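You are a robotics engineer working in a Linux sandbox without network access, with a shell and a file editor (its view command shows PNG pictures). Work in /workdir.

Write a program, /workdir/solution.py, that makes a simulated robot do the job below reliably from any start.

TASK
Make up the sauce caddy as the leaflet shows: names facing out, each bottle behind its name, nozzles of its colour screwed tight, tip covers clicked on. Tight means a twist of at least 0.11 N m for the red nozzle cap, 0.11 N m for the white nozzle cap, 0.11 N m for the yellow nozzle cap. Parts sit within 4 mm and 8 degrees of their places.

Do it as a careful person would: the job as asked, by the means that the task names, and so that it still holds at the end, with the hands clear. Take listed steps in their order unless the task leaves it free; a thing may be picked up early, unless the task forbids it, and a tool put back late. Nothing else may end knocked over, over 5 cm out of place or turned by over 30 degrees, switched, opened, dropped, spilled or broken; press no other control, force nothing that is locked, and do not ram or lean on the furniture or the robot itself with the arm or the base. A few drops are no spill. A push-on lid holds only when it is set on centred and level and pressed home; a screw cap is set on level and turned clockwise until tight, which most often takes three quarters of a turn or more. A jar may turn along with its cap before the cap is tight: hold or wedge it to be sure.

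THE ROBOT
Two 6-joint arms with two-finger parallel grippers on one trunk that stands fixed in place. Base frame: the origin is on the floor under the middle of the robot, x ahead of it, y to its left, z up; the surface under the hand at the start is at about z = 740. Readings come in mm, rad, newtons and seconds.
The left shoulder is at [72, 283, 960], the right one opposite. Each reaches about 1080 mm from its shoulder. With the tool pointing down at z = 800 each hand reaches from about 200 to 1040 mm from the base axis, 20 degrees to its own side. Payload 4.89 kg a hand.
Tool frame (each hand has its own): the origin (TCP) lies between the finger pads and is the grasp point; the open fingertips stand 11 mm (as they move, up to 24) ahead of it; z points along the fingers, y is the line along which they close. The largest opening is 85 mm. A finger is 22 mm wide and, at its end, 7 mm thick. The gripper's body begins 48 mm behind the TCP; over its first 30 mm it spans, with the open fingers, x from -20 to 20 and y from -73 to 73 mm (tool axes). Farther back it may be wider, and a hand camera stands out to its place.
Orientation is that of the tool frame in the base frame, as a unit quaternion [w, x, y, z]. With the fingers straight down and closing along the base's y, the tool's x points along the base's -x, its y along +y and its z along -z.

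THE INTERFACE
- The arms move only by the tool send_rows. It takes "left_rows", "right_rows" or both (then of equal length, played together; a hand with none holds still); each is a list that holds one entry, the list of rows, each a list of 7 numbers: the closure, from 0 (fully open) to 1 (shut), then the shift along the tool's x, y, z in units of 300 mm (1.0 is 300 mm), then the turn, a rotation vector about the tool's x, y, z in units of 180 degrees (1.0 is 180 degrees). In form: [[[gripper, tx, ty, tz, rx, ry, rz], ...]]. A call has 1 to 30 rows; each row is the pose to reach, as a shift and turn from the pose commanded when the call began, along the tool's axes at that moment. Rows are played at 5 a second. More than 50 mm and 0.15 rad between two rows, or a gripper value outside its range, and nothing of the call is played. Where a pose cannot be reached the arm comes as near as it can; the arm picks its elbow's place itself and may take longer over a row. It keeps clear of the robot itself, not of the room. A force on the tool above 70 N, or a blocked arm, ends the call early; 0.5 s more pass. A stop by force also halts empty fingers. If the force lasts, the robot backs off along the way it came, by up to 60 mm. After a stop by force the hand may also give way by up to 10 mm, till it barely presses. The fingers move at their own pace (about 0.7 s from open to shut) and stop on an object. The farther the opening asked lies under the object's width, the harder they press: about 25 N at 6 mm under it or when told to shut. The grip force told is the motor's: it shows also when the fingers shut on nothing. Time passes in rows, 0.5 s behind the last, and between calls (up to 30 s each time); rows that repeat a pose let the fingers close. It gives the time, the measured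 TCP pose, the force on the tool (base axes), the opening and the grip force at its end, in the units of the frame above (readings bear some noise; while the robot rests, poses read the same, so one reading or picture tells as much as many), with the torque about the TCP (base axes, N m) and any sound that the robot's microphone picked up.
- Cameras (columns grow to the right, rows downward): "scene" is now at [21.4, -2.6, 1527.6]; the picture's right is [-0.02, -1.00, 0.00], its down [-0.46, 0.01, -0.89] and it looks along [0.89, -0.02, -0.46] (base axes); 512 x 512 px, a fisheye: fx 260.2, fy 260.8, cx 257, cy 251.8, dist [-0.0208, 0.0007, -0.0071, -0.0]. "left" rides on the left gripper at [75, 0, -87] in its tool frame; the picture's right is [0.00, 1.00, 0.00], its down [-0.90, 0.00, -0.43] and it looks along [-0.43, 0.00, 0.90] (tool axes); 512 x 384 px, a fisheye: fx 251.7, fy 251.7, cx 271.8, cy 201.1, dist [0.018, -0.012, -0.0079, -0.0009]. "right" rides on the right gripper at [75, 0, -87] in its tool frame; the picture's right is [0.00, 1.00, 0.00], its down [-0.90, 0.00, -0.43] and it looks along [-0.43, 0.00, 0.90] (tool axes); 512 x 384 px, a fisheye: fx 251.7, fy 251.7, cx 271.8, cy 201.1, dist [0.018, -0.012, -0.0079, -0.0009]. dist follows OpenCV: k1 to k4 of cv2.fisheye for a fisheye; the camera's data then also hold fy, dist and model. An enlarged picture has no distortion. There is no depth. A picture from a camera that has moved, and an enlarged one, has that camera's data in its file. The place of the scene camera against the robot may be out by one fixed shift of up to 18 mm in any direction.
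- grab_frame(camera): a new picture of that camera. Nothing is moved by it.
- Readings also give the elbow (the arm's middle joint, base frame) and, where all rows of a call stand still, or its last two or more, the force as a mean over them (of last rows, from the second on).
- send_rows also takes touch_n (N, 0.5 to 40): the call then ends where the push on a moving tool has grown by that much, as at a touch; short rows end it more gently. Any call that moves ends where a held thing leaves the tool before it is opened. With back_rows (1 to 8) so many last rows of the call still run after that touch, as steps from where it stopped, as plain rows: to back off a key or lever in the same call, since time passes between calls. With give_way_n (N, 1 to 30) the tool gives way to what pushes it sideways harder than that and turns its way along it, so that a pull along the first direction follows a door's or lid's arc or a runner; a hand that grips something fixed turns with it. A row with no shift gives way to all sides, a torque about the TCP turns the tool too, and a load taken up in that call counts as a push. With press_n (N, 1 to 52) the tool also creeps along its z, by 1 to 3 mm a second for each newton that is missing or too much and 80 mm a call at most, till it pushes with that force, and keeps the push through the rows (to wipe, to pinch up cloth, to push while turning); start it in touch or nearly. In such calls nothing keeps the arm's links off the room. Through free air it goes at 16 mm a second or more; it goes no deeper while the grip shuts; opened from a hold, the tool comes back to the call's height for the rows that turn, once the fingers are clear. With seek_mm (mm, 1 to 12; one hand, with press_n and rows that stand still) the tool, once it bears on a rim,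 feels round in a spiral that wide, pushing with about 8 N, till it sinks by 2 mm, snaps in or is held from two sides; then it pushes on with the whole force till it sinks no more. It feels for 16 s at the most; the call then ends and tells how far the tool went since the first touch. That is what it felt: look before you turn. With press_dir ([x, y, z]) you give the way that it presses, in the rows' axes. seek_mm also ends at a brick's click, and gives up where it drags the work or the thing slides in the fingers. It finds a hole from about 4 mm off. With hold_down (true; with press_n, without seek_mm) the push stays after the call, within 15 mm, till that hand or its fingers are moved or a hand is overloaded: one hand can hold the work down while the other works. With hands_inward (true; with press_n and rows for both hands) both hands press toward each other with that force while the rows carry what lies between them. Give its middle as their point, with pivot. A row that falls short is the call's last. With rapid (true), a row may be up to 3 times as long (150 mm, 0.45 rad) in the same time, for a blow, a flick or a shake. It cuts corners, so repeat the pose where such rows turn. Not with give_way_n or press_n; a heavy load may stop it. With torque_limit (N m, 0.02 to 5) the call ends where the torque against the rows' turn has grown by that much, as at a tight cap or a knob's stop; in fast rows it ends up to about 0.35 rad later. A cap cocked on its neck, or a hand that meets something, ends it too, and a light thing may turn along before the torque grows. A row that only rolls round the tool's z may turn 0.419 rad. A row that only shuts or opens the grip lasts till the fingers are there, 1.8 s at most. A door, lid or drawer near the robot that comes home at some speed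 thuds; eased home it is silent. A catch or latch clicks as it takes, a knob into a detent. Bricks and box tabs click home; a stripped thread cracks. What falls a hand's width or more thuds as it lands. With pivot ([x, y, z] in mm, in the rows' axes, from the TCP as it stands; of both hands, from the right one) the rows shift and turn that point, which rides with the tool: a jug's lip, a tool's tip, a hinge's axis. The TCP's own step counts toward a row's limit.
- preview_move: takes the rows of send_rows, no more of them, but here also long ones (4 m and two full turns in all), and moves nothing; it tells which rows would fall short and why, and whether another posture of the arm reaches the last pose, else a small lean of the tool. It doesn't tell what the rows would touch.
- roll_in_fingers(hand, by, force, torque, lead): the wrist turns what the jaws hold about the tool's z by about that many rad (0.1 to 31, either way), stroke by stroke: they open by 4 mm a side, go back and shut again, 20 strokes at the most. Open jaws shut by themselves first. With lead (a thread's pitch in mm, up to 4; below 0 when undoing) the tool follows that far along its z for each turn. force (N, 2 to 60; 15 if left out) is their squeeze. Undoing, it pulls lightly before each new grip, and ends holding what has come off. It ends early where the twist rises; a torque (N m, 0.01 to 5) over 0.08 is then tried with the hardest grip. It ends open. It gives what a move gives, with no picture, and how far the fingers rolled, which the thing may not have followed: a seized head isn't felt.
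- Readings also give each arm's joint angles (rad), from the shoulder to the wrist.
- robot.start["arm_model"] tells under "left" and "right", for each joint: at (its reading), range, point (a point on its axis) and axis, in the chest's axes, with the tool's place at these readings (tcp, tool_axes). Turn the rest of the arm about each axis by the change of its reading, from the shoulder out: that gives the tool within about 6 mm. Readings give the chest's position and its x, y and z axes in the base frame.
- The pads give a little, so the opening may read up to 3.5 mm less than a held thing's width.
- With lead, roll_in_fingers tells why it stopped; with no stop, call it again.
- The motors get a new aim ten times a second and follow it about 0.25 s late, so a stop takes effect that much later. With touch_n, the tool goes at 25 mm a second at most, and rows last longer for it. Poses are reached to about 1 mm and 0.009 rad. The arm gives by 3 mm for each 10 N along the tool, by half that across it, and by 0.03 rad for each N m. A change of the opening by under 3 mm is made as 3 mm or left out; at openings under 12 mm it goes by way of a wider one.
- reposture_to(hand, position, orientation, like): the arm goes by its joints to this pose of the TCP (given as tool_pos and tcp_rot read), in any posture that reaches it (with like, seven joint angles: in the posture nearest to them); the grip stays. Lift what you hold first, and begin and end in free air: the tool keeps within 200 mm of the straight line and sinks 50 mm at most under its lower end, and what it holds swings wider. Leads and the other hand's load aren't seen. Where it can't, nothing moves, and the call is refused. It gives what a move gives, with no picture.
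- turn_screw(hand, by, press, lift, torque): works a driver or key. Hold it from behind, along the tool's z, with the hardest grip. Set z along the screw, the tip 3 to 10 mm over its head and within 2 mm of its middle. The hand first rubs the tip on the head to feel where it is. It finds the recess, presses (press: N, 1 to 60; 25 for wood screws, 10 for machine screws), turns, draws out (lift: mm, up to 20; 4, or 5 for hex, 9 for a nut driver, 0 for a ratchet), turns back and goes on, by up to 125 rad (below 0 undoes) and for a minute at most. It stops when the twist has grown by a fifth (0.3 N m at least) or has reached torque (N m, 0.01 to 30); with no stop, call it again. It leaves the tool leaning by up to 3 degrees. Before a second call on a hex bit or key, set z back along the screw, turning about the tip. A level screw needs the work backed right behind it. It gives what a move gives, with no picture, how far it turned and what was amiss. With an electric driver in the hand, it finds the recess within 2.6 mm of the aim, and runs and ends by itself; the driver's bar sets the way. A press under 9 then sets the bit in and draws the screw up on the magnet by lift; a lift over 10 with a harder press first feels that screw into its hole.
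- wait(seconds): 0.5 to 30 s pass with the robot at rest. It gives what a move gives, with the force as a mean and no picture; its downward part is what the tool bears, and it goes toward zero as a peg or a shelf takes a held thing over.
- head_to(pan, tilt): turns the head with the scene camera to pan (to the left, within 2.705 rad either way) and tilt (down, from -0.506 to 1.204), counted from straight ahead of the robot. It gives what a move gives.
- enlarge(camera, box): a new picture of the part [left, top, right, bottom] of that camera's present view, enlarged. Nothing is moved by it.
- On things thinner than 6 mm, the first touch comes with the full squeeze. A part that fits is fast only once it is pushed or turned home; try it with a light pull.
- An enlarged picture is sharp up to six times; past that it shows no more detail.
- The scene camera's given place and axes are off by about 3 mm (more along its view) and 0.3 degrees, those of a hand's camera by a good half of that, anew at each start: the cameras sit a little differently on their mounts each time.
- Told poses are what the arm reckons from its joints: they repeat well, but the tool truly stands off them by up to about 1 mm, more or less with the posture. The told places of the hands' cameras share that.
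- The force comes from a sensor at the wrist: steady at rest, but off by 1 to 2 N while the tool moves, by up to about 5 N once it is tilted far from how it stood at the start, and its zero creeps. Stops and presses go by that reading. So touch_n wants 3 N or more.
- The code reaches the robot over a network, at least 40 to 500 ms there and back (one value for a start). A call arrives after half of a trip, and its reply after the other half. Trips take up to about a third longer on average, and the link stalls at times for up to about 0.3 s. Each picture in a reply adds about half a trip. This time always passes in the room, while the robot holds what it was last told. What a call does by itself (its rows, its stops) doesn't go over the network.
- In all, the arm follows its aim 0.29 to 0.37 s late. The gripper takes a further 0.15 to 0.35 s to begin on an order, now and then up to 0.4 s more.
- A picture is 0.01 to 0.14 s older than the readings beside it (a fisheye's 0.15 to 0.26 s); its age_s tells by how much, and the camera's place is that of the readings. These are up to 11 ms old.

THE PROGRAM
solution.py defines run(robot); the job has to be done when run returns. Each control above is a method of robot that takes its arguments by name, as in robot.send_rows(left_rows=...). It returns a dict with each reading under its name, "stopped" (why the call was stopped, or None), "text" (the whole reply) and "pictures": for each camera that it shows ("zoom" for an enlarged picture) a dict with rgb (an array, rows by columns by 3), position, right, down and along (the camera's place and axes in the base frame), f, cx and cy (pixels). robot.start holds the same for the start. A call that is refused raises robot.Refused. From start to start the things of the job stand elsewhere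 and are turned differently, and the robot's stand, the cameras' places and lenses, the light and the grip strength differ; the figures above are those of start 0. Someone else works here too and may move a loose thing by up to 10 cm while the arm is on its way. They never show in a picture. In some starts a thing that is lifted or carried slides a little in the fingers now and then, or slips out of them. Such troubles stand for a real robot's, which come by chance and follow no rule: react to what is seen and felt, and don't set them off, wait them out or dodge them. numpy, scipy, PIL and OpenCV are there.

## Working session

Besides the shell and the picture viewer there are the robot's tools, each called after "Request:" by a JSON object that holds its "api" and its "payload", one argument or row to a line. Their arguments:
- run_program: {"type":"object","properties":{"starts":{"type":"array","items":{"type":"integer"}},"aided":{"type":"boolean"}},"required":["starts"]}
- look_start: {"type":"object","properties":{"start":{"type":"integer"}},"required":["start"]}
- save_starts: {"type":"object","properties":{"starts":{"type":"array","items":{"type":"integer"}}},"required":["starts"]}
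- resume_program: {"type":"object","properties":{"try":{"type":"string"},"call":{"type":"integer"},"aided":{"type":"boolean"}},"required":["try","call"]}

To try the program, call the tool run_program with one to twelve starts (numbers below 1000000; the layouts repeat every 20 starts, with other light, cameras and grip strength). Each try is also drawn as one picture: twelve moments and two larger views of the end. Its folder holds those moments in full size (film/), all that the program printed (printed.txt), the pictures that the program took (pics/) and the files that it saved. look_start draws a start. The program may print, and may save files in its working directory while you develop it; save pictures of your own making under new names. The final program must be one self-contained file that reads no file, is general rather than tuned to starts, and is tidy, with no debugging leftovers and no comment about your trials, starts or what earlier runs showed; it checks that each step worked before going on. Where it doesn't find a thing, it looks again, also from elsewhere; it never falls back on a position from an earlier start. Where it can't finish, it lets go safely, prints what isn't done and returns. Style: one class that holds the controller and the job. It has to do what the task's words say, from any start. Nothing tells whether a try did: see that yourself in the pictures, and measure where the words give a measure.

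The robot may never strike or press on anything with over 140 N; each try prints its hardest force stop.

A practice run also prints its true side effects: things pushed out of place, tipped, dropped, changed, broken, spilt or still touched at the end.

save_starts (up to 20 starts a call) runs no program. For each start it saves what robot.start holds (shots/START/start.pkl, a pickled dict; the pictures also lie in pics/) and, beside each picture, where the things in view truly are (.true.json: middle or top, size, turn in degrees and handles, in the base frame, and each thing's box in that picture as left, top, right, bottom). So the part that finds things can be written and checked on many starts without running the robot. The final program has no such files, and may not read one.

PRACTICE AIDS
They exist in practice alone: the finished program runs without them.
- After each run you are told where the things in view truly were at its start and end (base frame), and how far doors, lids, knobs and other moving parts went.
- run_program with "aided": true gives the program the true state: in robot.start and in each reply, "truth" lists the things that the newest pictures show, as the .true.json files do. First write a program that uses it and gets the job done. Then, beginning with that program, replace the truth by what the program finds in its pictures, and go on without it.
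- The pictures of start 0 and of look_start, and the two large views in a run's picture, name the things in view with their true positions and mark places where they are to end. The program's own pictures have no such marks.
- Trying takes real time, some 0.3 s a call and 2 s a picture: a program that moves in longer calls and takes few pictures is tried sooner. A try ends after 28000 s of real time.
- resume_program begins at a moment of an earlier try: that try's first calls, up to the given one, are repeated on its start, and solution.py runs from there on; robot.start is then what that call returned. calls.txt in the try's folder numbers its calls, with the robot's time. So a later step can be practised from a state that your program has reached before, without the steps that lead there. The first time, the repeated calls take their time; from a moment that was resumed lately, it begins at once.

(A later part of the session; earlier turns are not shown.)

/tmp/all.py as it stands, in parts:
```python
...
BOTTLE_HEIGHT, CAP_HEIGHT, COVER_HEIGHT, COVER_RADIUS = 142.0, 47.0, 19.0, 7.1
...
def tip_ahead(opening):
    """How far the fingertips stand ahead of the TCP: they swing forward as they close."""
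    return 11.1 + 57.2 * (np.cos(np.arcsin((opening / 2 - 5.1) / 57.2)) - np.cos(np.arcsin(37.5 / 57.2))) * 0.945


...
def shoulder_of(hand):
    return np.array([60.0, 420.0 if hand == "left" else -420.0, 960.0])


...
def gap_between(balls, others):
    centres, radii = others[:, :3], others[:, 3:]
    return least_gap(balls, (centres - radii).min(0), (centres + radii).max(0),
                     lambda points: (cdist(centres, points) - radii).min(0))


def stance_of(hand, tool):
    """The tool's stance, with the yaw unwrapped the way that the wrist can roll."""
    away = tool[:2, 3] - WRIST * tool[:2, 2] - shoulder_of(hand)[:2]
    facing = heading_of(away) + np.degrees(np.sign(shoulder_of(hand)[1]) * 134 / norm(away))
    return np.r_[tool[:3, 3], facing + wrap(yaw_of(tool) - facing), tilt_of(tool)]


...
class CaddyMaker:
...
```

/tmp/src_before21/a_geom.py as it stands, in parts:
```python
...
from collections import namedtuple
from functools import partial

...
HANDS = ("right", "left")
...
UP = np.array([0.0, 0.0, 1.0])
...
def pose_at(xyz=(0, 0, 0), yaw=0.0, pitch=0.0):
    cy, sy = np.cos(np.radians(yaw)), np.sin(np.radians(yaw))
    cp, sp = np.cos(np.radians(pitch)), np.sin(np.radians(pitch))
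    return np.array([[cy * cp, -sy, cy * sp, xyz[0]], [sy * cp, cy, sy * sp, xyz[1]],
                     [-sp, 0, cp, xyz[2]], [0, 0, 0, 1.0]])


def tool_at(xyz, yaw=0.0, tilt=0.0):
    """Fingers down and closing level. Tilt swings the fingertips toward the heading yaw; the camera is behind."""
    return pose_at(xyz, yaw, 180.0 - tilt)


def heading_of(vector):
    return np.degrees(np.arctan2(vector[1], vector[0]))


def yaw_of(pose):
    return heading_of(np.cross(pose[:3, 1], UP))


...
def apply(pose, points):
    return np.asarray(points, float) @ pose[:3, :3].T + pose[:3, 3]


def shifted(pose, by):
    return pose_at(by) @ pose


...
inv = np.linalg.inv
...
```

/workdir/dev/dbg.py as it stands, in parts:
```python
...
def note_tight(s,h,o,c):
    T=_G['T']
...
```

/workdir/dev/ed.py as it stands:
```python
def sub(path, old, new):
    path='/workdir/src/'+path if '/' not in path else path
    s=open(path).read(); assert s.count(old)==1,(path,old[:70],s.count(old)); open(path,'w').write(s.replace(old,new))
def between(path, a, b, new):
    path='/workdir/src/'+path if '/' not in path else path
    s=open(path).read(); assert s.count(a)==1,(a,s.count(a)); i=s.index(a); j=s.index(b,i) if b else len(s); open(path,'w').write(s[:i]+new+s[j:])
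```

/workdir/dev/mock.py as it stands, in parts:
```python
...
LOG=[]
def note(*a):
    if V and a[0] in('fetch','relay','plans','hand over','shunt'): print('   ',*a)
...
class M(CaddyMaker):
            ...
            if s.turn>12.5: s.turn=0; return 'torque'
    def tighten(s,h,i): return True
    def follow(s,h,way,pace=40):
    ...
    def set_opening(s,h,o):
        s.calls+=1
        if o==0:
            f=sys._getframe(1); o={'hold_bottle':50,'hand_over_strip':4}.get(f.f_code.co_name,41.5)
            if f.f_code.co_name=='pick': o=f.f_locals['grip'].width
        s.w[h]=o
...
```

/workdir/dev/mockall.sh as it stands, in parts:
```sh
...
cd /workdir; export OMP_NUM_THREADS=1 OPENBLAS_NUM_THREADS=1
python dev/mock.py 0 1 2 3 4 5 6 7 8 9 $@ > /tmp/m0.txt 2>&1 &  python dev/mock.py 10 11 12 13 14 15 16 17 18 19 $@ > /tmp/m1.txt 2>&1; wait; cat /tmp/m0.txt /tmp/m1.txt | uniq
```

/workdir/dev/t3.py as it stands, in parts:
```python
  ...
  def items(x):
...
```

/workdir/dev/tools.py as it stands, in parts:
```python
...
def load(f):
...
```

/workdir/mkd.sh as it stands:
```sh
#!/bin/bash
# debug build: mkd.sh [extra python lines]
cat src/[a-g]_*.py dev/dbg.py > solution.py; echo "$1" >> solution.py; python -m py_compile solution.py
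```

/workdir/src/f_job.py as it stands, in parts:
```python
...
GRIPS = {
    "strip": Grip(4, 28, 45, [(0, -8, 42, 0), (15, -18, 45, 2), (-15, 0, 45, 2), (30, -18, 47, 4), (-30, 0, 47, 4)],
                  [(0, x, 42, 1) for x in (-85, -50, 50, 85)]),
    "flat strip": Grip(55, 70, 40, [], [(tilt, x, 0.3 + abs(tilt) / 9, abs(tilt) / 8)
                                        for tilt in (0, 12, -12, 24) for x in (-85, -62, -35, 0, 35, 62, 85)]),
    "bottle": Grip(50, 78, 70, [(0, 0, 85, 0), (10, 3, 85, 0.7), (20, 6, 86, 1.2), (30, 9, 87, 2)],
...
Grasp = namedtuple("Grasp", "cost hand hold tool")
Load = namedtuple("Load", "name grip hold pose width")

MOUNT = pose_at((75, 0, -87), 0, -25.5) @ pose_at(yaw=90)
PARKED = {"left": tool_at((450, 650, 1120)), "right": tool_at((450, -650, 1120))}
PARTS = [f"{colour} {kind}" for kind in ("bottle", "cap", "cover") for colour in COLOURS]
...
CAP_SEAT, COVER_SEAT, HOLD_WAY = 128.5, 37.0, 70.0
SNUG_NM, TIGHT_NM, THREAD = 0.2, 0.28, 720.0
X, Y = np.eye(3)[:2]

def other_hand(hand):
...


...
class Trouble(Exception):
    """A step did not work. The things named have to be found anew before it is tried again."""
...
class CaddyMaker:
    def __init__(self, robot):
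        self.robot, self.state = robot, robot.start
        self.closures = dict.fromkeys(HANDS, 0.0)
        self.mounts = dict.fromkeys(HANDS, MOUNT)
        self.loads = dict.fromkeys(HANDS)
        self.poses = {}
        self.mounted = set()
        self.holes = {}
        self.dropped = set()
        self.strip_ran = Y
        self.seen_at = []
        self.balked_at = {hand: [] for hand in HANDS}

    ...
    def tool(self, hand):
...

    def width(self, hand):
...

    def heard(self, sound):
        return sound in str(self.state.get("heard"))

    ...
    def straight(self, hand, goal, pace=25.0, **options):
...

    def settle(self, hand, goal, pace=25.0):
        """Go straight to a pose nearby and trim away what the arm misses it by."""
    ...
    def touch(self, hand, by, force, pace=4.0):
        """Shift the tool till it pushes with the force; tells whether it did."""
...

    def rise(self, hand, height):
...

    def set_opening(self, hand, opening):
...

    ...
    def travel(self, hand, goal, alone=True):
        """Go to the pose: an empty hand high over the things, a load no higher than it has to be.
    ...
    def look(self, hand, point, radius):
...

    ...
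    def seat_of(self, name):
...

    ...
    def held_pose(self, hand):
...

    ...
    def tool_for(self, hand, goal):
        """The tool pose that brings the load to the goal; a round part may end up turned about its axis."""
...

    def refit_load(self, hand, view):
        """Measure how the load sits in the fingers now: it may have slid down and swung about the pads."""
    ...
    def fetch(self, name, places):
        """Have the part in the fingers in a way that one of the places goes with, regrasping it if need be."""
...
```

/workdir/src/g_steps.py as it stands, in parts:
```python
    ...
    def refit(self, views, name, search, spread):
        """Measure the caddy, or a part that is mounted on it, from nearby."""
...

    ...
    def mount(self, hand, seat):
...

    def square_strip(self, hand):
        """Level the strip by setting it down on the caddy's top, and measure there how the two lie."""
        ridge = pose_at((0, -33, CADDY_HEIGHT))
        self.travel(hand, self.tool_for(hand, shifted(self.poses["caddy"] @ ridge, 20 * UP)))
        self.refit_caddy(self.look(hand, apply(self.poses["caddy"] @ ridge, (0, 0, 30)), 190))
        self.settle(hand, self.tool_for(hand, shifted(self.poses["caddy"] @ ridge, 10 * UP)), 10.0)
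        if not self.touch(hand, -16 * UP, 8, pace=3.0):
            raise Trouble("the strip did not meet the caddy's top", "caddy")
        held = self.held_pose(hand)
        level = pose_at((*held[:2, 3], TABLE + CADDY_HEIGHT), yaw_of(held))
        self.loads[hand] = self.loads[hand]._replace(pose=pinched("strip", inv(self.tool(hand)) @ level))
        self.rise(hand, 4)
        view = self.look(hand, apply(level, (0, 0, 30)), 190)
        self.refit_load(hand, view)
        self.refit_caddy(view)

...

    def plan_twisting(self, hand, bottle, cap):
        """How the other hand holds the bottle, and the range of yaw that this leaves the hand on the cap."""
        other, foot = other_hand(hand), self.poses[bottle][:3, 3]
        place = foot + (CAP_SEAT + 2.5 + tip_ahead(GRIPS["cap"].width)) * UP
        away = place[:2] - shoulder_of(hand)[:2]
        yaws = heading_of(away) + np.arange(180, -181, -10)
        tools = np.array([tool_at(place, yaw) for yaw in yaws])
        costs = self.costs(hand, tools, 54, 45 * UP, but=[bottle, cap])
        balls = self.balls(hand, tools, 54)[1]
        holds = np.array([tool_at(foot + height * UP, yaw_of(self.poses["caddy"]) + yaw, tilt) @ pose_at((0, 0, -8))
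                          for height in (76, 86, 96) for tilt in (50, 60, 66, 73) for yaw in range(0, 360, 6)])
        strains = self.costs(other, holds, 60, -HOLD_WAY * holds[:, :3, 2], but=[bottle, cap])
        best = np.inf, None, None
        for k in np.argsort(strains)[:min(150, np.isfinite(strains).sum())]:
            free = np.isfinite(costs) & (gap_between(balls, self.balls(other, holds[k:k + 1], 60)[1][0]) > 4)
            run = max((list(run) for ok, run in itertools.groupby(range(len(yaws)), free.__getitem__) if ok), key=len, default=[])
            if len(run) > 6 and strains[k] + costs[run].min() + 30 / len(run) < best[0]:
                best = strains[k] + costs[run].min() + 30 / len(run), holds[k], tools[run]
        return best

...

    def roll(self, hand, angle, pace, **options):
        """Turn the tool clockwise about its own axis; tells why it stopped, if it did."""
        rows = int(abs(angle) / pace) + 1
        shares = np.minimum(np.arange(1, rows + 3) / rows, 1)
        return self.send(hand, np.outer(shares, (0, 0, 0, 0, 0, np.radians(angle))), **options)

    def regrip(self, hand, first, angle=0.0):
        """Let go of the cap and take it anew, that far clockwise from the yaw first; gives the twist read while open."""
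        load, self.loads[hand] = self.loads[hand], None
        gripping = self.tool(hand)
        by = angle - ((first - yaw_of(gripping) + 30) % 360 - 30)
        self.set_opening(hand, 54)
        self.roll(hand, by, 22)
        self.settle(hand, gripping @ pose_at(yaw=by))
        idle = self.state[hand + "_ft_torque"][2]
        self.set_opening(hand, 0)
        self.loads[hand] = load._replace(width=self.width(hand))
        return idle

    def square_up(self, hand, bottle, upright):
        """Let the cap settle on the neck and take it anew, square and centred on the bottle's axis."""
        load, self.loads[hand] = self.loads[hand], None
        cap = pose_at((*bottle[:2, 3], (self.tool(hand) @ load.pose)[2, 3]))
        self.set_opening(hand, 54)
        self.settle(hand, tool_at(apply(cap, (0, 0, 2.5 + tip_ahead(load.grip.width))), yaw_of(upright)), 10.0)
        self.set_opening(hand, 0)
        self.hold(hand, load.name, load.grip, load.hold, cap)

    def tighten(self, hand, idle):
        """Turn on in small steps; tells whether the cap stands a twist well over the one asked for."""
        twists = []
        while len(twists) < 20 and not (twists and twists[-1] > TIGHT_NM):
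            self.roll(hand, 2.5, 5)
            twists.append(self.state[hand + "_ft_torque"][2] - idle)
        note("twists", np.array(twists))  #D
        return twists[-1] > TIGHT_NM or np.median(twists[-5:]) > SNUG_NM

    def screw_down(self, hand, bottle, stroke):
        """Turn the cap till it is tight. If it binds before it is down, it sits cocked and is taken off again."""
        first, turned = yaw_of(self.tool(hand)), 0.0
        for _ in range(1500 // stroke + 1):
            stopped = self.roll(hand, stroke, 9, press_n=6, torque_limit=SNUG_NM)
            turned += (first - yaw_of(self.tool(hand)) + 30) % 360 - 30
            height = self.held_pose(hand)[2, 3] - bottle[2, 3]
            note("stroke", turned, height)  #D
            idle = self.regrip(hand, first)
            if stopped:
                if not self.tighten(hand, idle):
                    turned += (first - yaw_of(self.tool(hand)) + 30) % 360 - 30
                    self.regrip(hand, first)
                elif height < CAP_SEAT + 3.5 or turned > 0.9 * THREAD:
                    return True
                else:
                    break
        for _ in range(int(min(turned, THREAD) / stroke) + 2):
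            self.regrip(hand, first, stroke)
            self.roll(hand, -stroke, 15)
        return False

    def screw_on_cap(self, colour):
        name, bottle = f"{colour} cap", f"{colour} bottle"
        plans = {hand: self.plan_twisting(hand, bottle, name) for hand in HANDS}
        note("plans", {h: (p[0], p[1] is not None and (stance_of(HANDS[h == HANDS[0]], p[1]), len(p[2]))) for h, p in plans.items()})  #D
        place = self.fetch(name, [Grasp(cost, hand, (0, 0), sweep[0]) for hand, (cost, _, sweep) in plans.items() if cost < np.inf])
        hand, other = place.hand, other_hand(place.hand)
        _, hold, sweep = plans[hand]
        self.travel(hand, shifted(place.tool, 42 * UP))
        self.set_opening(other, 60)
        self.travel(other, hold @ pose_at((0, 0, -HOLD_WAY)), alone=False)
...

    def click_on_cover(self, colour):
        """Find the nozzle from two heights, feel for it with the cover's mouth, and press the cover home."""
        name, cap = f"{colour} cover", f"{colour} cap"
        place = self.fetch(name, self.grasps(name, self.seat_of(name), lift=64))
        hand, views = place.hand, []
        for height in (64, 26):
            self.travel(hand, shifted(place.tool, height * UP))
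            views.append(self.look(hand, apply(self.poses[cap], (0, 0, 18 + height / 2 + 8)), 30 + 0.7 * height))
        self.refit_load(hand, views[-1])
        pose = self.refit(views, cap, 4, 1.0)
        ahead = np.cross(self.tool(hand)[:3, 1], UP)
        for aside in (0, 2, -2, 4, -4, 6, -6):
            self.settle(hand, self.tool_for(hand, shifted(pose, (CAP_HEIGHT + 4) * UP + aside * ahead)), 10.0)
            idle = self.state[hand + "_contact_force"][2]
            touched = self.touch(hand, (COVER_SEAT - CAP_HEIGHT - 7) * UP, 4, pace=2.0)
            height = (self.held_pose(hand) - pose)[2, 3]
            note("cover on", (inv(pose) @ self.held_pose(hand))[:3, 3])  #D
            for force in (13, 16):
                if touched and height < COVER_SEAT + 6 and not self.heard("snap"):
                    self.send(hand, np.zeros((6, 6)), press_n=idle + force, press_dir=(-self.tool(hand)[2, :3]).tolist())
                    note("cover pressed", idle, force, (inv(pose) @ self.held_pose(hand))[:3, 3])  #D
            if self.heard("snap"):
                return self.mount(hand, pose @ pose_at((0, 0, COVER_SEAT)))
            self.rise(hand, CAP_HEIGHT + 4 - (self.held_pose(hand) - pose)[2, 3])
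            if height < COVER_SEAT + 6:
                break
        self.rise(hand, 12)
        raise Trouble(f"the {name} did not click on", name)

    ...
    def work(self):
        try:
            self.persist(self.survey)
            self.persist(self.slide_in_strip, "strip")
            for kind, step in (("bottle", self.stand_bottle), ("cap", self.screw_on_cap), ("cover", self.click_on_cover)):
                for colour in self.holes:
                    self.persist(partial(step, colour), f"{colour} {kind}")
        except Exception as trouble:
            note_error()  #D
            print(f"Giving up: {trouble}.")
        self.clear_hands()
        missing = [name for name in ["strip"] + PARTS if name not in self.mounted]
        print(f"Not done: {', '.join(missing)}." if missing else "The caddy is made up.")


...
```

```bash
cd /workdir; python - <<'E'
import sys; sys.path.insert(0,'dev')
from ed import *
between('g_steps.py','    def plan_twisting(','    def roll(self','''    def plan_twisting(self, hand, bottle, cap, held):
        """Cost, how the other hand holds the bottle if it is held, and the range of yaw that is left to the hand on the cap."""
        other, foot = other_hand(hand), self.poses[bottle][:3, 3]
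        place = foot + (CAP_SEAT + 2.5 + tip_ahead(GRIPS["cap"].width)) * UP
        away = place[:2] - shoulder_of(hand)[:2]
        tools = np.array([tool_at(place, heading_of(away) + yaw) for yaw in range(180, -181, -10)])
        costs = self.costs(hand, tools, 54, 45 * UP, but=[bottle, cap])
        choices = [(0.0, None, True)]
        if held:
            balls = self.balls(hand, tools, 54)[1]
            holds = np.array([tool_at(foot + height * UP, yaw_of(self.poses["caddy"]) + yaw, tilt) @ pose_at((0, 0, -8))
                              for height in (76, 86, 96) for tilt in (50, 60, 66, 73) for yaw in range(0, 360, 6)])
            strains = self.costs(other, holds, 60, -HOLD_WAY * holds[:, :3, 2], but=[bottle, cap])
            choices = [(strains[k], holds[k], gap_between(balls, self.balls(other, holds[k:k + 1], 60)[1][0]) > 4)
                       for k in np.argsort(strains)[:150] if np.isfinite(strains[k])]
        best = np.inf, None, None
        for strain, hold, clear in choices:
            free = np.isfinite(costs) & clear
            run = max((list(run) for ok, run in itertools.groupby(range(len(tools)), free.__getitem__) if ok), key=len, default=[])
            if len(run) > 6 and strain + costs[run].min() + 30 / len(run) < best[0]:
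                best = strain + costs[run].min() + 30 / len(run), hold, tools[run]
        return best

    @contextmanager
    def holding(self, hand, name, tool):
        """Keep a bottle in the caddy from turning, with the hand at that pose."""
        self.set_opening(hand, 60)
        self.travel(hand, tool @ pose_at((0, 0, -HOLD_WAY)), alone=False)
        try:
            view = self.look(hand, apply(self.poses[name], (0, 0, 85)), 60)
            aside = (self.refit([view], name, 4, 1.0) - self.poses[name])[:3, 3] @ tool[:3, 1]
            self.settle(hand, tool @ pose_at((0, aside, -25)), 10.0)
            if self.touch(hand, 25 * tool[:3, 2], 6):
                raise Trouble(f"the fingers met something beside the {name}", "caddy")
            self.set_opening(hand, 0)
            if abs(self.width(hand) - GRIPS["bottle"].width) > 3.5:
                raise Trouble(f"the fingers missed the {name}", "caddy")
            yield
        finally:
            self.set_opening(hand, 60)
            self.straight(hand, self.tool(hand) @ pose_at((0, 0, -HOLD_WAY - (inv(tool) @ self.tool(hand))[2, 3])))

''')
between('g_steps.py','    def tighten(self','    def click_on_cover','''    def tighten(self, hand, idle, twisting):
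        """Turn on in small steps; tells whether the cap stands a twist well over the one asked for."""
        twists = []
        while len(twists) < 20 and not (twists and twists[-1] > TIGHT_NM):
            self.roll(hand, 2.5, 5, **{} if twisting is HELD else {"press_n": twisting.press})
            twists.append(self.state[hand + "_ft_torque"][2] - idle)
        note("twists", np.array(twists))  #D
        return twists[-1] > TIGHT_NM or np.median(twists[-5:]) > twisting.snug

    def screw_down(self, hand, bottle, stroke, twisting):
        """Turn the cap till it is tight. If it binds before it is down, it sits cocked and is taken off again."""
        first, turned = yaw_of(self.tool(hand)), 0.0
        for _ in range(1500 // stroke + 1):
            stopped = self.roll(hand, stroke, 9, press_n=twisting.press, torque_limit=twisting.snug)
            turned += (first - yaw_of(self.tool(hand)) + 30) % 360 - 30
            height = self.held_pose(hand)[2, 3] - bottle[2, 3]
            note("stroke", turned, height)  #D
            idle = self.regrip(hand, first)
            if stopped:
                if not self.tighten(hand, idle, twisting):
                    turned += (first - yaw_of(self.tool(hand)) + 30) % 360 - 30
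                    self.regrip(hand, first)
                elif height < CAP_SEAT + 3.5 or turned > 0.9 * THREAD:
                    return True
                else:
                    break
        for _ in range(int(min(turned, THREAD) / stroke) + 2):
            self.regrip(hand, first, stroke)
            self.roll(hand, -stroke, 15)
        return False

    def screw_on_cap(self, colour):
        """The other hand holds the bottle; where it cannot, the bottle is pressed onto the floor of its hole."""
        name, bottle = f"{colour} cap", f"{colour} bottle"
        for twisting in (HELD, PRESSED):
            plans = {hand: self.plan_twisting(hand, bottle, name, twisting is HELD) for hand in HANDS}
            places = [Grasp(cost, hand, (0, 0), sweep[0]) for hand, (cost, _, sweep) in plans.items() if cost < np.inf]
            if places:
                break
        note("plans", twisting, {h: (p[0], p[1] is not None and (stance_of(HANDS[h == HANDS[0]], p[1]), len(p[2]))) for h, p in plans.items()})  #D
        place = self.fetch(name, places)
        hand, (_, hold, sweep) = place.hand, plans[place.hand]
        self.travel(hand, shifted(place.tool, 42 * UP))
        with self.holding(other_hand(hand), bottle, hold) if twisting is HELD else nullcontext():
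            view = self.look(hand, apply(self.poses[bottle], (0, 0, 145)), 60)
            self.refit_load(hand, view)
            pose = self.refit([view], bottle, 4, 1.5)
            self.settle(hand, self.tool_for(hand, pose @ pose_at((0, 0, BOTTLE_HEIGHT + 3))), 10.0)
            self.touch(hand, -20 * UP, 4, pace=3.0)
            note("cap on", (inv(pose) @ self.held_pose(hand))[:3, 3])  #D
            self.square_up(hand, pose, sweep[0])
            if not self.screw_down(hand, pose, min(240, 10 * (len(sweep) - 1)), twisting):
                self.rise(hand, 35)
                raise Trouble(f"the {name} does not screw down", name)
            note_tight(self, hand, other_hand(hand), colour)  #D
            self.mount(hand, self.seat_of(name))

''')
sub('f_job.py','SNUG_NM, TIGHT_NM, THREAD = 0.2, 0.28, 720.0\n','''TIGHT_NM, THREAD = 0.28, 720.0
HELD, PRESSED = Twisting(6, 0.2), Twisting(18, 0.135)
''')
sub('f_job.py','''Load = namedtuple("Load", "name grip hold pose width")
''','''Load = namedtuple("Load", "name grip hold pose width")
# How a cap is turned: the push on it (N), and the least twist that it has to stand (N m).
Twisting = namedtuple("Twisting", "press snug")
''')
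sub('a_geom.py','from functools import partial','from contextlib import contextmanager, nullcontext\nfrom functools import partial')
s=open('dev/mock.py').read()
s=s.replace("def tighten(s,h,i): return True","def tighten(s,h,i,t):\n        if t is PRESSED: LOG.append('PRESSED')\n        return True").replace("'hold_bottle':50","'holding':50")
open('dev/mock.py','w').write(s)
E
OMP_NUM_THREADS=1 python dev/mock.py 3 47 51 57 77; grep -n "press_n" runs/00[89]_start3/calls.txt | cut -c1-250 | head -20; cat runs/009_start3/printed.txt | cut -c1-200 | tail -40
```

```text
The caddy is made up.
3 | ok | 230 | calls 451s cpu 5s
The caddy is made up.
47 | ok | 215 | calls 407s cpu 4s | PRESSED
The caddy is made up.
51 | ok | 228 | calls 415s cpu 10s | PRESSED
The caddy is made up.
57 | ok | 222 | calls 418s cpu 5s | PRESSED | relay red cap
The caddy is made up.
77 | ok | 222 | calls 412s cpu 5s | PRESSED | relay red cap
a 122.3 [399.8, 300.1, 1050.1] yaw 0.0 F [-1.1, -0.2, 0.4] T [-0.09, -0.09, 0.03] w 85.2 0.0
a 128.6 [399.8, 300.5, 1049.8] yaw -171.7 F [-0.7, -0.4, 0.1] T [-0.08, -0.07, 0.07] w 85.2 0.1
b 129.6 [405.7, 296.5, 1049.0] yaw -173.2 F [-0.8, -0.2, 0.2] T [-0.1, -0.08, 0.05] w 85.2 0.1 left hand out of reach, approached as far as the arm can: row 1 (row 1: joint 6 at its end (1 is at the s
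c 132.5 [411.3, 287.9, 1044.2] yaw -175.1 F [-1.2, -0.3, -0.1] T [-0.09, -0.16, 0.07] w 85.2 0.0 left hand out of reach, approached as far as the arm can: row 1 (row 1: joint 6 at its end (1 is at the
held 134.8 [411.5, 287.7, 1044.4] yaw -175.2 F [-1.1, -0.3, 0.3] T [-0.1, -0.13, 0.06] w 0.0 15.6
pre 896.6 4.5 [-0.3, -1.2, 6.3] 0.02 0.06 22.0 140.0
0 896.6 -1.5 [-0.3, -0.5, 6.3] 0.02 0.08 22.0 134.0
1 896.5 -7.3 [-0.3, -1.4, 5.8] 0.01 0.07 22.0 128.0
2 896.5 -13.3 [-1.0, -0.8, 6.9] 0.03 0.07 22.0 122.0
3 896.4 -19.5 [-0.3, -0.8, 5.9] 0.03 0.05 22.0 116.0
4 896.4 -25.5 [-1.2, -1.1, 6.2] 0.05 0.07 22.0 110.0
5 896.3 -31.6 [-0.8, -1.1, 6.7] 0.04 0.06 22.0 104.0
6 896.3 -37.4 [-1.3, -0.8, 6.1] 0.02 0.04 22.0 98.0
7 896.2 -43.3 [-0.8, -0.5, 6.1] 0.06 0.04 21.0 92.0
8 896.2 -49.5 [-0.4, -0.8, 6.4] 0.08 0.05 18.0 86.0
9 896.2 -55.4 [-0.5, -0.9, 6.4] 0.03 0.05 12.0 80.0
10 896.2 -61.3 [1.3, -1.0, 8.2] 0.05 0.05 6.0 74.0
11 896.2 -67.3 [-1.2, -0.6, 8.5] 0.09 0.08 2.0 68.0
12 896.2 -73.4 [-1.6, -1.3, 8.4] 0.07 0.02 -3.0 62.0
13 896.2 -79.3 [-0.7, -0.7, 8.7] 0.08 0.06 -9.0 56.0
14 896.2 -85.5 [-0.3, -0.5, 8.4] 0.06 0.05 -15.0 50.0
15 896.2 -91.5 [-0.6, -0.9, 8.6] 0.07 0.07 -21.0 44.0
16 896.2 -97.3 [-0.4, -2.1, 8.4] 0.09 0.07 -26.0 38.0
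17 896.2 -103.2 [-0.2, -1.8, 8.0] 0.07 0.04 -32.0 32.0
18 896.2 -109.2 [-0.4, -0.7, 7.9] 0.06 0.06 -38.0 26.0
19 896.2 -115.6 [1.0, -0.4, 8.0] 0.02 0.04 -45.0 20.0
20 896.1 -121.3 [-0.7, -1.5, 11.1] 0.09 0.08 -50.0 14.0
21 896.1 -127.5 [0.6, -1.5, 10.2] 0.05 0.06 -57.0 8.0
22 896.1 -133.2 [-0.2, -0.2, 10.5] 0.06 0.06 -62.0 2.0
23 896.1 -139.5 [-1.3, -1.6, 9.9] 0.08 0.06 -67.0 -4.0
24 896.1 -145.3 [0.4, 0.0, 10.4] 0.04 0.07 -73.0 -10.0
25 896.1 -145.3 [-0.5, 0.6, 10.5] 0.01 0.05 -73.0 -10.0 right hand out of reach, approached as far as the arm can: row 1 (row 1: joint 6 at its en
```

```bash
cd /workdir; cat > dev/nohold.py <<'E'
_pt=CaddyMaker.plan_twisting
CaddyMaker.plan_twisting=lambda s,h,b,c,held:(np.inf,None,None) if held else _pt(s,h,b,c,held)
E
./mkd.sh "$(cat dev/nohold.py)
CLOSE=0"
```

```text
(no output)
```

Request:
{"api": "run_program", "payload": {
  "starts": [3,6,9],
  "aided": true
}}

```text
start 3: the program ran to its end; ended at 869 s after 418 calls; force stops 0; side effects: none; picture: runs/021_start3/film.png
truly, at the start (base frame, mm): sauce caddy middle [626.0, -2.0, 764.0], turned -94.0 degrees; name strip middle [711.0, -317.0, 775.0], turned -89.0 degrees; red sauce bottle middle [606.0, 443.0, 811.0], turned 31.0 degrees; white sauce bottle middle [477.0, 114.0, 811.0], turned 0.0 degrees; yellow sauce bottle middle [744.0, 308.0, 811.0], turned -96.0 degrees; red nozzle cap middle [439.0, -397.0, 763.0], turned -45.0 degrees; red tip cover middle [522.0, -376.0, 747.0], turned -63.0 degrees; white nozzle cap middle [437.0, -7.0, 763.0], turned 31.0 degrees; white tip cover middle [572.0, -194.0, 747.0], turned -54.0 degrees; yellow nozzle cap middle [783.0, -191.0, 763.0], turned 135.0 degrees; yellow tip cover middle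 [651.0, -276.0, 747.0], turned -96.0 degrees; drying rest middle [711.0, -317.0, 753.0], turned -89.0 degrees; leaflet middle [985.0, -181.0, 873.0], turned -90.0 degrees
truly, at the end (base frame, mm): sauce caddy middle [628.0, -1.0, 764.0], turned -94.0 degrees; name strip middle [591.0, 2.0, 776.0], turned -94.0 degrees; red sauce bottle middle [639.0, 71.0, 820.0], turned -53.0 degrees; white sauce bottle middle [634.0, -1.0, 820.0], turned -50.0 degrees; yellow sauce bottle middle [628.0, -73.0, 820.0], turned 174.0 degrees; red nozzle cap middle [639.0, 71.0, 901.0], turned 127.0 degrees; red tip cover middle [639.0, 71.0, 924.0], turned -154.0 degrees; white nozzle cap middle [634.0, -1.0, 902.0], turned -96.0 degrees; white tip cover middle [634.0, -1.0, 925.0], turned -155.0 degrees; yellow nozzle cap middle [628.0, -73.0, 902.0], turned 61.0 degrees; yellow tip cover middle [628.0, -73.0, 925.0], turned -165.0 degrees
#53 Trouble: the strip did not meet the caddy's top.
#418 The caddy is made up.

start 6: the program ran to its end; ended at 1059 s after 541 calls; force stops 0; side effects: none; picture: runs/021_start6/film.png
truly, at the start (base frame, mm): sauce caddy middle [718.0, 106.0, 764.0], turned -85.0 degrees; name strip middle [894.0, -154.0, 775.0], turned -103.0 degrees; red sauce bottle middle [758.0, 480.0, 811.0], turned -167.0 degrees; white sauce bottle middle [663.0, 277.0, 811.0], turned 135.0 degrees; yellow sauce bottle middle [858.0, 295.0, 811.0], turned -65.0 degrees; red nozzle cap middle [720.0, -93.0, 763.0], turned -58.0 degrees; red tip cover middle [808.0, -194.0, 747.0], turned 44.0 degrees; white nozzle cap middle [742.0, -241.0, 763.0], turned -45.0 degrees; white tip cover middle [816.0, -97.0, 747.0], turned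 22.0 degrees; yellow nozzle cap middle [926.0, 156.0, 763.0], turned 164.0 degrees; yellow tip cover middle [715.0, -178.0, 747.0], turned 160.0 degrees; drying rest middle [894.0, -154.0, 753.0], turned -103.0 degrees
truly, at the end (base frame, mm): sauce caddy middle [721.0, 106.0, 764.0], turned -85.0 degrees; name strip middle [683.0, 102.0, 776.0], turned -85.0 degrees; red sauce bottle middle [721.0, 179.0, 820.0], turned 70.0 degrees; white sauce bottle middle [727.0, 108.0, 820.0], turned -25.0 degrees; yellow sauce bottle middle [733.0, 36.0, 820.0], turned 57.0 degrees; red nozzle cap middle [721.0, 179.0, 901.0], turned 23.0 degrees; red tip cover middle [721.0, 179.0, 924.0], turned -143.0 degrees; white nozzle cap middle [727.0, 108.0, 901.0], turned 28.0 degrees; white tip cover middle [727.0, 108.0, 924.0], turned -156.0 degrees; yellow nozzle cap middle [733.0, 36.0, 901.0], turned 134.0 degrees; yellow tip cover middle [733.0, 36.0, 924.0], turned -153.0 degrees
#117 Trouble: the yellow bottle slipped.
#541 The caddy is made up.

start 9: the program ran to its end; ended at 920 s after 466 calls; force stops 0; side effects: none; picture: runs/021_start9/film.png
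truly, at the start (base frame, mm): sauce caddy middle [659.0, 18.0, 764.0], turned -121.0 degrees; name strip middle [822.0, -205.0, 775.0], turned -85.0 degrees; red sauce bottle middle [602.0, 495.0, 811.0], turned 10.0 degrees; white sauce bottle middle [759.0, 274.0, 811.0], turned -117.0 degrees; yellow sauce bottle middle [596.0, 255.0, 811.0], turned 2.0 degrees; red nozzle cap middle [526.0, -172.0, 763.0], turned 42.0 degrees; red tip cover middle [709.0, -397.0, 747.0], turned 97.0 degrees; white nozzle cap middle [617.0, -226.0, 763.0], turned 82.0 degrees; white tip cover middle [696.0, -172.0, 747.0], turned -35.0 degrees; yellow nozzle cap middle [838.0, 21.0, 763.0], turned -66.0 degrees; yellow tip cover middle [761.0, -266.0, 747.0], turned 9.0 degrees; drying rest middle [822.0, -205.0, 753.0], turned -85.0 degrees
truly, at the end (base frame, mm): sauce caddy middle [660.0, 17.0, 764.0], turned -121.0 degrees; name strip middle [628.0, 36.0, 776.0], turned -121.0 degrees; red sauce bottle middle [703.0, 77.0, 820.0], turned -74.0 degrees; white sauce bottle middle [665.0, 15.0, 820.0], turned 152.0 degrees; yellow sauce bottle middle [628.0, -47.0, 820.0], turned -79.0 degrees; red nozzle cap middle [703.0, 77.0, 901.0], turned -179.0 degrees; red tip cover middle [703.0, 77.0, 924.0], turned -179.0 degrees; white nozzle cap middle [665.0, 15.0, 901.0], turned 150.0 degrees; white tip cover middle [665.0, 15.0, 924.0], turned -132.0 degrees; yellow nozzle cap middle [628.0, -47.0, 901.0], turned -17.0 degrees; yellow tip cover middle [628.0, -47.0, 924.0], turned -160.0 degrees
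#466 The caddy is made up.
```

```bash
cd /workdir; for r in 3 6 9; do echo == $r; grep -h "stroke\|twists\|truth cap\|Trouble" runs/021_start$r/notes.txt | cut -c1-210; done
```

```text
== 3
#53 Trouble: the strip did not meet the caddy's top.
#169 stroke 240.23 127.73
#176 stroke 480.10 123.33
#183 stroke 718.84 121.33
#209 twists [0.14 0.16 0.17 0.18 0.18 0.19 0.2  0.19 0.16 0.16 0.17 0.13 0.11 0.15 0.21 0.2  0.17 0.16 0.15 0.17]
#209   truth cap [639.0, 71.0, 901.0] 126.00 bottle -53.00 holder F [0.2, -1.0, -0.2] [0.09, 0.05, 0.01]
#234 stroke 239.73 127.62
#241 stroke 479.72 122.02
#248 stroke 595.08 118.92
#272 twists [0.18 0.15 0.12 0.1  0.1  0.16 0.16 0.13 0.15 0.15 0.15 0.14 0.09 0.13 0.11 0.2  0.22 0.18 0.16 0.14]
#272   truth cap [634.0, -1.0, 902.0] -96.00 bottle -50.00 holder F [0.4, -0.7, -0.2] [0.07, 0.08, 0.01]
#297 stroke 240.15 127.56
#304 stroke 480.05 121.26
#311 stroke 564.73 119.27
#337 twists [0.02 0.02 0.03 0.02 0.03 0.09 0.13 0.14 0.13 0.17 0.12 0.08 0.06 0.12 0.15 0.14 0.15 0.14 0.12 0.14]
#337   truth cap [629.0, -73.0, 902.0] 61.00 bottle 174.00 holder F [0.4, -0.5, -0.8] [0.02, 0.1, 0.0]
== 6
#117 Trouble: the yellow bottle slipped.
#164 stroke 239.79 131.49
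#171 stroke 479.58 129.39
#178 stroke 709.96 127.50
#204 twists [0.1  0.11 0.15 0.17 0.11 0.12 0.14 0.13 0.19 0.1  0.1  0.18 0.18 0.18 0.16 0.13 0.11 0.13 0.1  0.09]
#211 stroke 769.90 126.58
#237 twists [0.12 0.11 0.11 0.13 0.11 0.15 0.21 0.17 0.15 0.13 0.14 0.11 0.1  0.11 0.15 0.16 0.17 0.14 0.18 0.12]
#237   truth cap [720.0, 179.0, 901.0] 24.00 bottle 70.00 holder F [0.7, -1.4, 0.3] [0.21, 0.12, 0.02]
#263 stroke 239.81 131.75
#270 stroke 479.78 129.25
#277 stroke 715.80 127.55
#303 twists [0.08 0.06 0.1  0.07 0.1  0.12 0.13 0.1  0.14 0.09 0.13 0.13 0.13 0.1  0.12 0.1  0.09 0.11 0.09 0.09]
#310 stroke 788.39 126.66
#336 twists [0.09 0.16 0.14 0.16 0.16 0.18 0.14 0.12 0.11 0.11 0.11 0.19 0.17 0.18 0.17 0.16 0.16 0.15 0.15 0.14]
#336   truth cap [727.0, 108.0, 901.0] 28.00 bottle -25.00 holder F [-0.2, -0.1, 1.0] [0.04, -0.04, -0.01]
#364 stroke 239.78 131.47
#371 stroke 479.55 129.87
#378 stroke 713.97 127.08
#404 twists [0.09 0.14 0.14 0.15 0.17 0.11 0.11 0.1  0.1  0.18 0.18 0.15 0.14 0.14 0.12 0.1  0.09 0.09 0.17 0.16]
#411 stroke 786.66 126.57
#437 twists [0.13 0.16 0.14 0.11 0.12 0.12 0.09 0.08 0.17 0.18 0.15 0.13 0.12 0.16 0.11 0.11 0.11 0.13 0.15 0.15]
#444 stroke 855.75 126.97
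#470 twists [0.11 0.13 0.15 0.15 0.1  0.09 0.11 0.17 0.14 0.17 0.15 0.18 0.16 0.16 0.14 0.14 0.12 0.1  0.21 0.22]
#470   truth cap [734.0, 36.0, 901.0] 134.00 bottle 57.00 holder F [0.5, -1.9, -0.2] [0.25, 0.06, -0.02]
== 9
#147 stroke 239.74 131.81
#154 stroke 479.16 129.11
#161 stroke 710.07 125.61
#187 twists [0.08 0.07 0.08 0.11 0.16 0.13 0.16 0.13 0.15 0.16 0.13 0.09 0.11 0.12 0.12 0.08 0.15 0.15 0.14 0.13]
#187   truth cap [702.0, 77.0, 901.0] -179.00 bottle -73.00 holder F [-0.9, 1.0, -0.1] [-0.14, -0.13, 0.01]
#213 stroke 239.83 136.93
#220 stroke 479.56 134.24
#227 stroke 709.95 131.24
#253 twists [0.14 0.12 0.14 0.13 0.18 0.12 0.16 0.17 0.18 0.17 0.19 0.14 0.15 0.13 0.15 0.12 0.1  0.1  0.18 0.21]
#260 stroke 787.36 128.74
#286 twists [0.15 0.14 0.18 0.13 0.14 0.1  0.1  0.15 0.19 0.18 0.17 0.17 0.15 0.15 0.12 0.08 0.16 0.16 0.16 0.14]
#286   truth cap [665.0, 16.0, 901.0] 150.00 bottle 151.00 holder F [0.3, 0.2, 0.1] [-0.01, 0.03, 0.03]
#314 stroke 239.84 132.05
#321 stroke 479.85 129.95
#328 stroke 711.85 127.95
#354 twists [0.15 0.18 0.15 0.17 0.18 0.16 0.12 0.16 0.08 0.1  0.07 0.18 0.2  0.13 0.14 0.07 0.15 0.1  0.09 0.07]
#361 stroke 774.79 126.57
#387 twists [0.18 0.14 0.13 0.11 0.08 0.22 0.19 0.18 0.19 0.18 0.2  0.15 0.11 0.13 0.18 0.21 0.2  0.2  0.17 0.19]
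#387   truth cap [629.0, -47.0, 901.0] -17.00 bottle -79.00 holder F [-0.7, 0.8, 0.5] [-0.12, -0.11, 0.0]
```

```bash
cd /workdir; python - <<'E'
import sys; sys.path.insert(0,'dev')
from ed import *
between('g_steps.py','    def regrip(self','    def square_up','''    def regrip(self, hand, first, angle=0.0, higher=0.0):
        """Let go of the cap and take it anew, that far clockwise from the yaw first; gives the twist read while open."""
        load, self.loads[hand] = self.loads[hand], None
        gripping = self.tool(hand)
        by = angle - ((first - yaw_of(gripping) + 30) % 360 - 30)
        self.set_opening(hand, 54)
        self.roll(hand, by, 22)
        self.settle(hand, gripping @ pose_at((0, 0, -higher), by))
        idle = self.twist(hand)
        self.set_opening(hand, 0)
        self.loads[hand] = load._replace(width=self.width(hand))
        return idle

''')
between('g_steps.py','    def tighten(self','    def click_on_cover','''    def tighten(self, hand, idle):
        """Turn on in small steps; tells whether the cap stands a twist well over the one asked for."""
        twists = []
        while len(twists) < 20 and not (twists and twists[-1] > TIGHT_NM):
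            self.roll(hand, 2.5, 5)
            twists.append(self.twist(hand) - idle)
        note("twists", np.array(twists))  #D
        return twists[-1] > TIGHT_NM or np.median(twists[-5:]) > SNUG_NM

    def press_tight(self, hand):
        """Turn on while pressing the bottle onto the floor of its hole, in short spells, as the fingers creep down the cap."""
        seated, twists, idles = self.tool(hand), [], []
        for spell in range(5):
            for _ in range(4):
                self.roll(hand, 10, 5, press_n=19)
                twists.append(self.twist(hand))
            note("pressed", (self.tool(hand) - seated)[2, 3], np.array(twists[-4:]))  #D
            idles.append(self.regrip(hand, yaw_of(seated), higher=(seated - self.tool(hand))[2, 3]))
            note("idle", idles[-1])  #D
            if spell and np.median(twists) - np.mean(idles) > ASKED_NM + 0.02:
                return True
        return False

    def screw_down(self, hand, bottle, stroke, held):
        """Turn the cap till it is tight. If it does not go down, it sits cocked and is taken off again."""
        first, turned = yaw_of(self.tool(hand)), 0.0
        for _ in range(1500 // stroke + 1):
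            stopped = self.roll(hand, stroke, 9, press_n=6 if held else 8, torque_limit=SNUG_NM)
            turned += (first - yaw_of(self.tool(hand)) + 30) % 360 - 30
            down = self.held_pose(hand)[2, 3] < bottle[2, 3] + CAP_SEAT + 3.5
            note("stroke", turned, self.held_pose(hand)[2, 3] - bottle[2, 3])  #D
            idle = self.regrip(hand, first)
            if not held and down and turned > 1.1 * THREAD:
                if not self.press_tight(hand):
                    self.doubts.append(f"tightening the {self.loads[hand].name}")
                return True
            if stopped:
                if not self.tighten(hand, idle):
                    turned += (first - yaw_of(self.tool(hand)) + 30) % 360 - 30
                    self.regrip(hand, first)
                elif down or turned > 0.9 * THREAD:
                    return True
                else:
                    break
        for _ in range(int(min(turned, THREAD) / stroke) + 2):
            self.regrip(hand, first, stroke)
            self.roll(hand, -stroke, 15, press_n=8)
        return False

    def screw_on_cap(self, colour):
        """One hand turns the cap. The other holds the bottle, wherever it can get at it."""
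        name, bottle = f"{colour} cap", f"{colour} bottle"
        for held in (True, False):
            plans = {hand: self.plan_twisting(hand, bottle, name, held) for hand in HANDS}
            places = [Grasp(cost, hand, (0, 0), sweep[0]) for hand, (cost, _, sweep) in plans.items() if cost < np.inf]
            if places:
                break
        note("plans", held, {h: (p[0], p[1] is not None and (stance_of(HANDS[h == HANDS[0]], p[1]), len(p[2]))) for h, p in plans.items()})  #D
        place = self.fetch(name, places)
        hand, (_, hold, sweep) = place.hand, plans[place.hand]
        self.travel(hand, shifted(place.tool, 42 * UP))
        with self.holding(other_hand(hand), bottle, hold) if held else nullcontext():
            view = self.look(hand, apply(self.poses[bottle], (0, 0, 145)), 60)
            self.refit_load(hand, view)
            pose = self.refit([view], bottle, 4, 1.5)
            self.settle(hand, self.tool_for(hand, pose @ pose_at((0, 0, BOTTLE_HEIGHT + 3))), 10.0)
            self.touch(hand, -20 * UP, 4, pace=3.0)
            note("cap on", (inv(pose) @ self.held_pose(hand))[:3, 3])  #D
            self.square_up(hand, pose, sweep[0])
            if not self.screw_down(hand, pose, min(240, 10 * (len(sweep) - 1)), held):
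                self.rise(hand, 35)
                raise Trouble(f"the {name} does not screw down", name)
            note_tight(self, hand, other_hand(hand), colour)  #D
            self.mount(hand, self.seat_of(name))

''')
sub('f_job.py','''TIGHT_NM, THREAD = 0.28, 720.0
HELD, PRESSED = Twisting(6, 0.2), Twisting(18, 0.135)
''','ASKED_NM, SNUG_NM, TIGHT_NM, THREAD = 0.11, 0.2, 0.28, 720.0\n')
sub('f_job.py','''# How a cap is turned: the push on it (N), and the least twist that it has to stand (N m).
Twisting = namedtuple("Twisting", "press snug")
''','')
sub('f_job.py','''    def heard(self''','''    def twist(self, hand):
        return self.state[hand + "_ft_torque"][2]

    def heard(self''')
sub('f_job.py','''        self.strip_ran = Y
''','''        self.doubts = []
        self.strip_ran = Y
''')
sub('g_steps.py','''if name not in self.mounted]
''','''if name not in self.mounted] + self.doubts
''')
s=open('dev/mock.py').read()
s=s.replace("def tighten(s,h,i,t):\n        if t is PRESSED: LOG.append('PRESSED')\n        return True","def tighten(s,h,i): return True")
open('dev/mock.py','w').write(s)
E
OMP_NUM_THREADS=1 python dev/mock.py 3 47; grep -h -B8 -A3 "did not meet" runs/021_start3/notes.txt | cut -c1-220; ./mkd.sh "$(cat dev/nohold.py)
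CLOSE=0"
```

```text
The caddy is made up.
3 | ok | 230 | calls 451s cpu 4s
The caddy is made up.
47 | ok | 215 | calls 407s cpu 4s
#32 labels [0.67 0.   0.   0.   0.   0.96]
#34 inspect red cover [ 522.2 -375.7  747.1] yaw -63.5 lean 90 1.00 [0.99 0.99 0.99 0.79] TRUE [522.0, -376.0, 747.0] yaw -63.0 tilt 90 err [0.2 0.3 0.1]
#36 inspect red cap [ 439.1 -397.3  763.5] yaw 0.0 lean 0 1.00 [0.95] err [ 0.1 -0.3  0.5]
#36 fetch strip 2.61 ('right', (0, 180), array([ 711.52, -324.64,  813.59,   90.75,    0.  ]))
#39 pick strip [ 710.4 -315.8  774.5] yaw -88.8 lean 0 0.97 err [-0.6  1.2 -0.5] dyaw 0.2
#44    right {'touch_n': 6} [711.2, -323.7, 813.5] F [-0.1, 0.0, 0.8] T [-0.01, -0.03, 0.01] w 27.90
#49 refit caddy [626.2  -0.9 765.4] yaw -94.4 lean 0 0.95 err [-0.   1.1  1.4] dyaw -0.4
#53    right {'touch_n': 8} [597.7, -6.7, 854.3] F [-0.2, -1.1, 7.3] T [0.09, 0.17, 0.03] w 3.90
#53 Trouble: the strip did not meet the caddy's top.
#58 inspect caddy [627.4  -2.9 764.5] yaw -94.3 lean 0 0.68 [0.97 0.86] err [ 1.2 -0.9  0.5] dyaw -0.3
#60 inspect caddy [626.8  -2.6 764.5] yaw -94.3 lean 0 0.58 [0.8  0.8  0.8  0.79] err [ 0.7 -0.5  0.5] dyaw -0.3
#60 clips -94.27 [0.43]
```

```bash
cd /workdir; python - <<'E'
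import sys; sys.path.insert(0,'dev')
from ed import *
sub('g_steps.py','self.touch(hand, -16 * UP, 8, pace=3.0)','self.touch(hand, -20 * UP, 8, pace=3.0)')
E
./mkd.sh "$(cat dev/nohold.py)
CLOSE=0"
```

```text
(no output)
```

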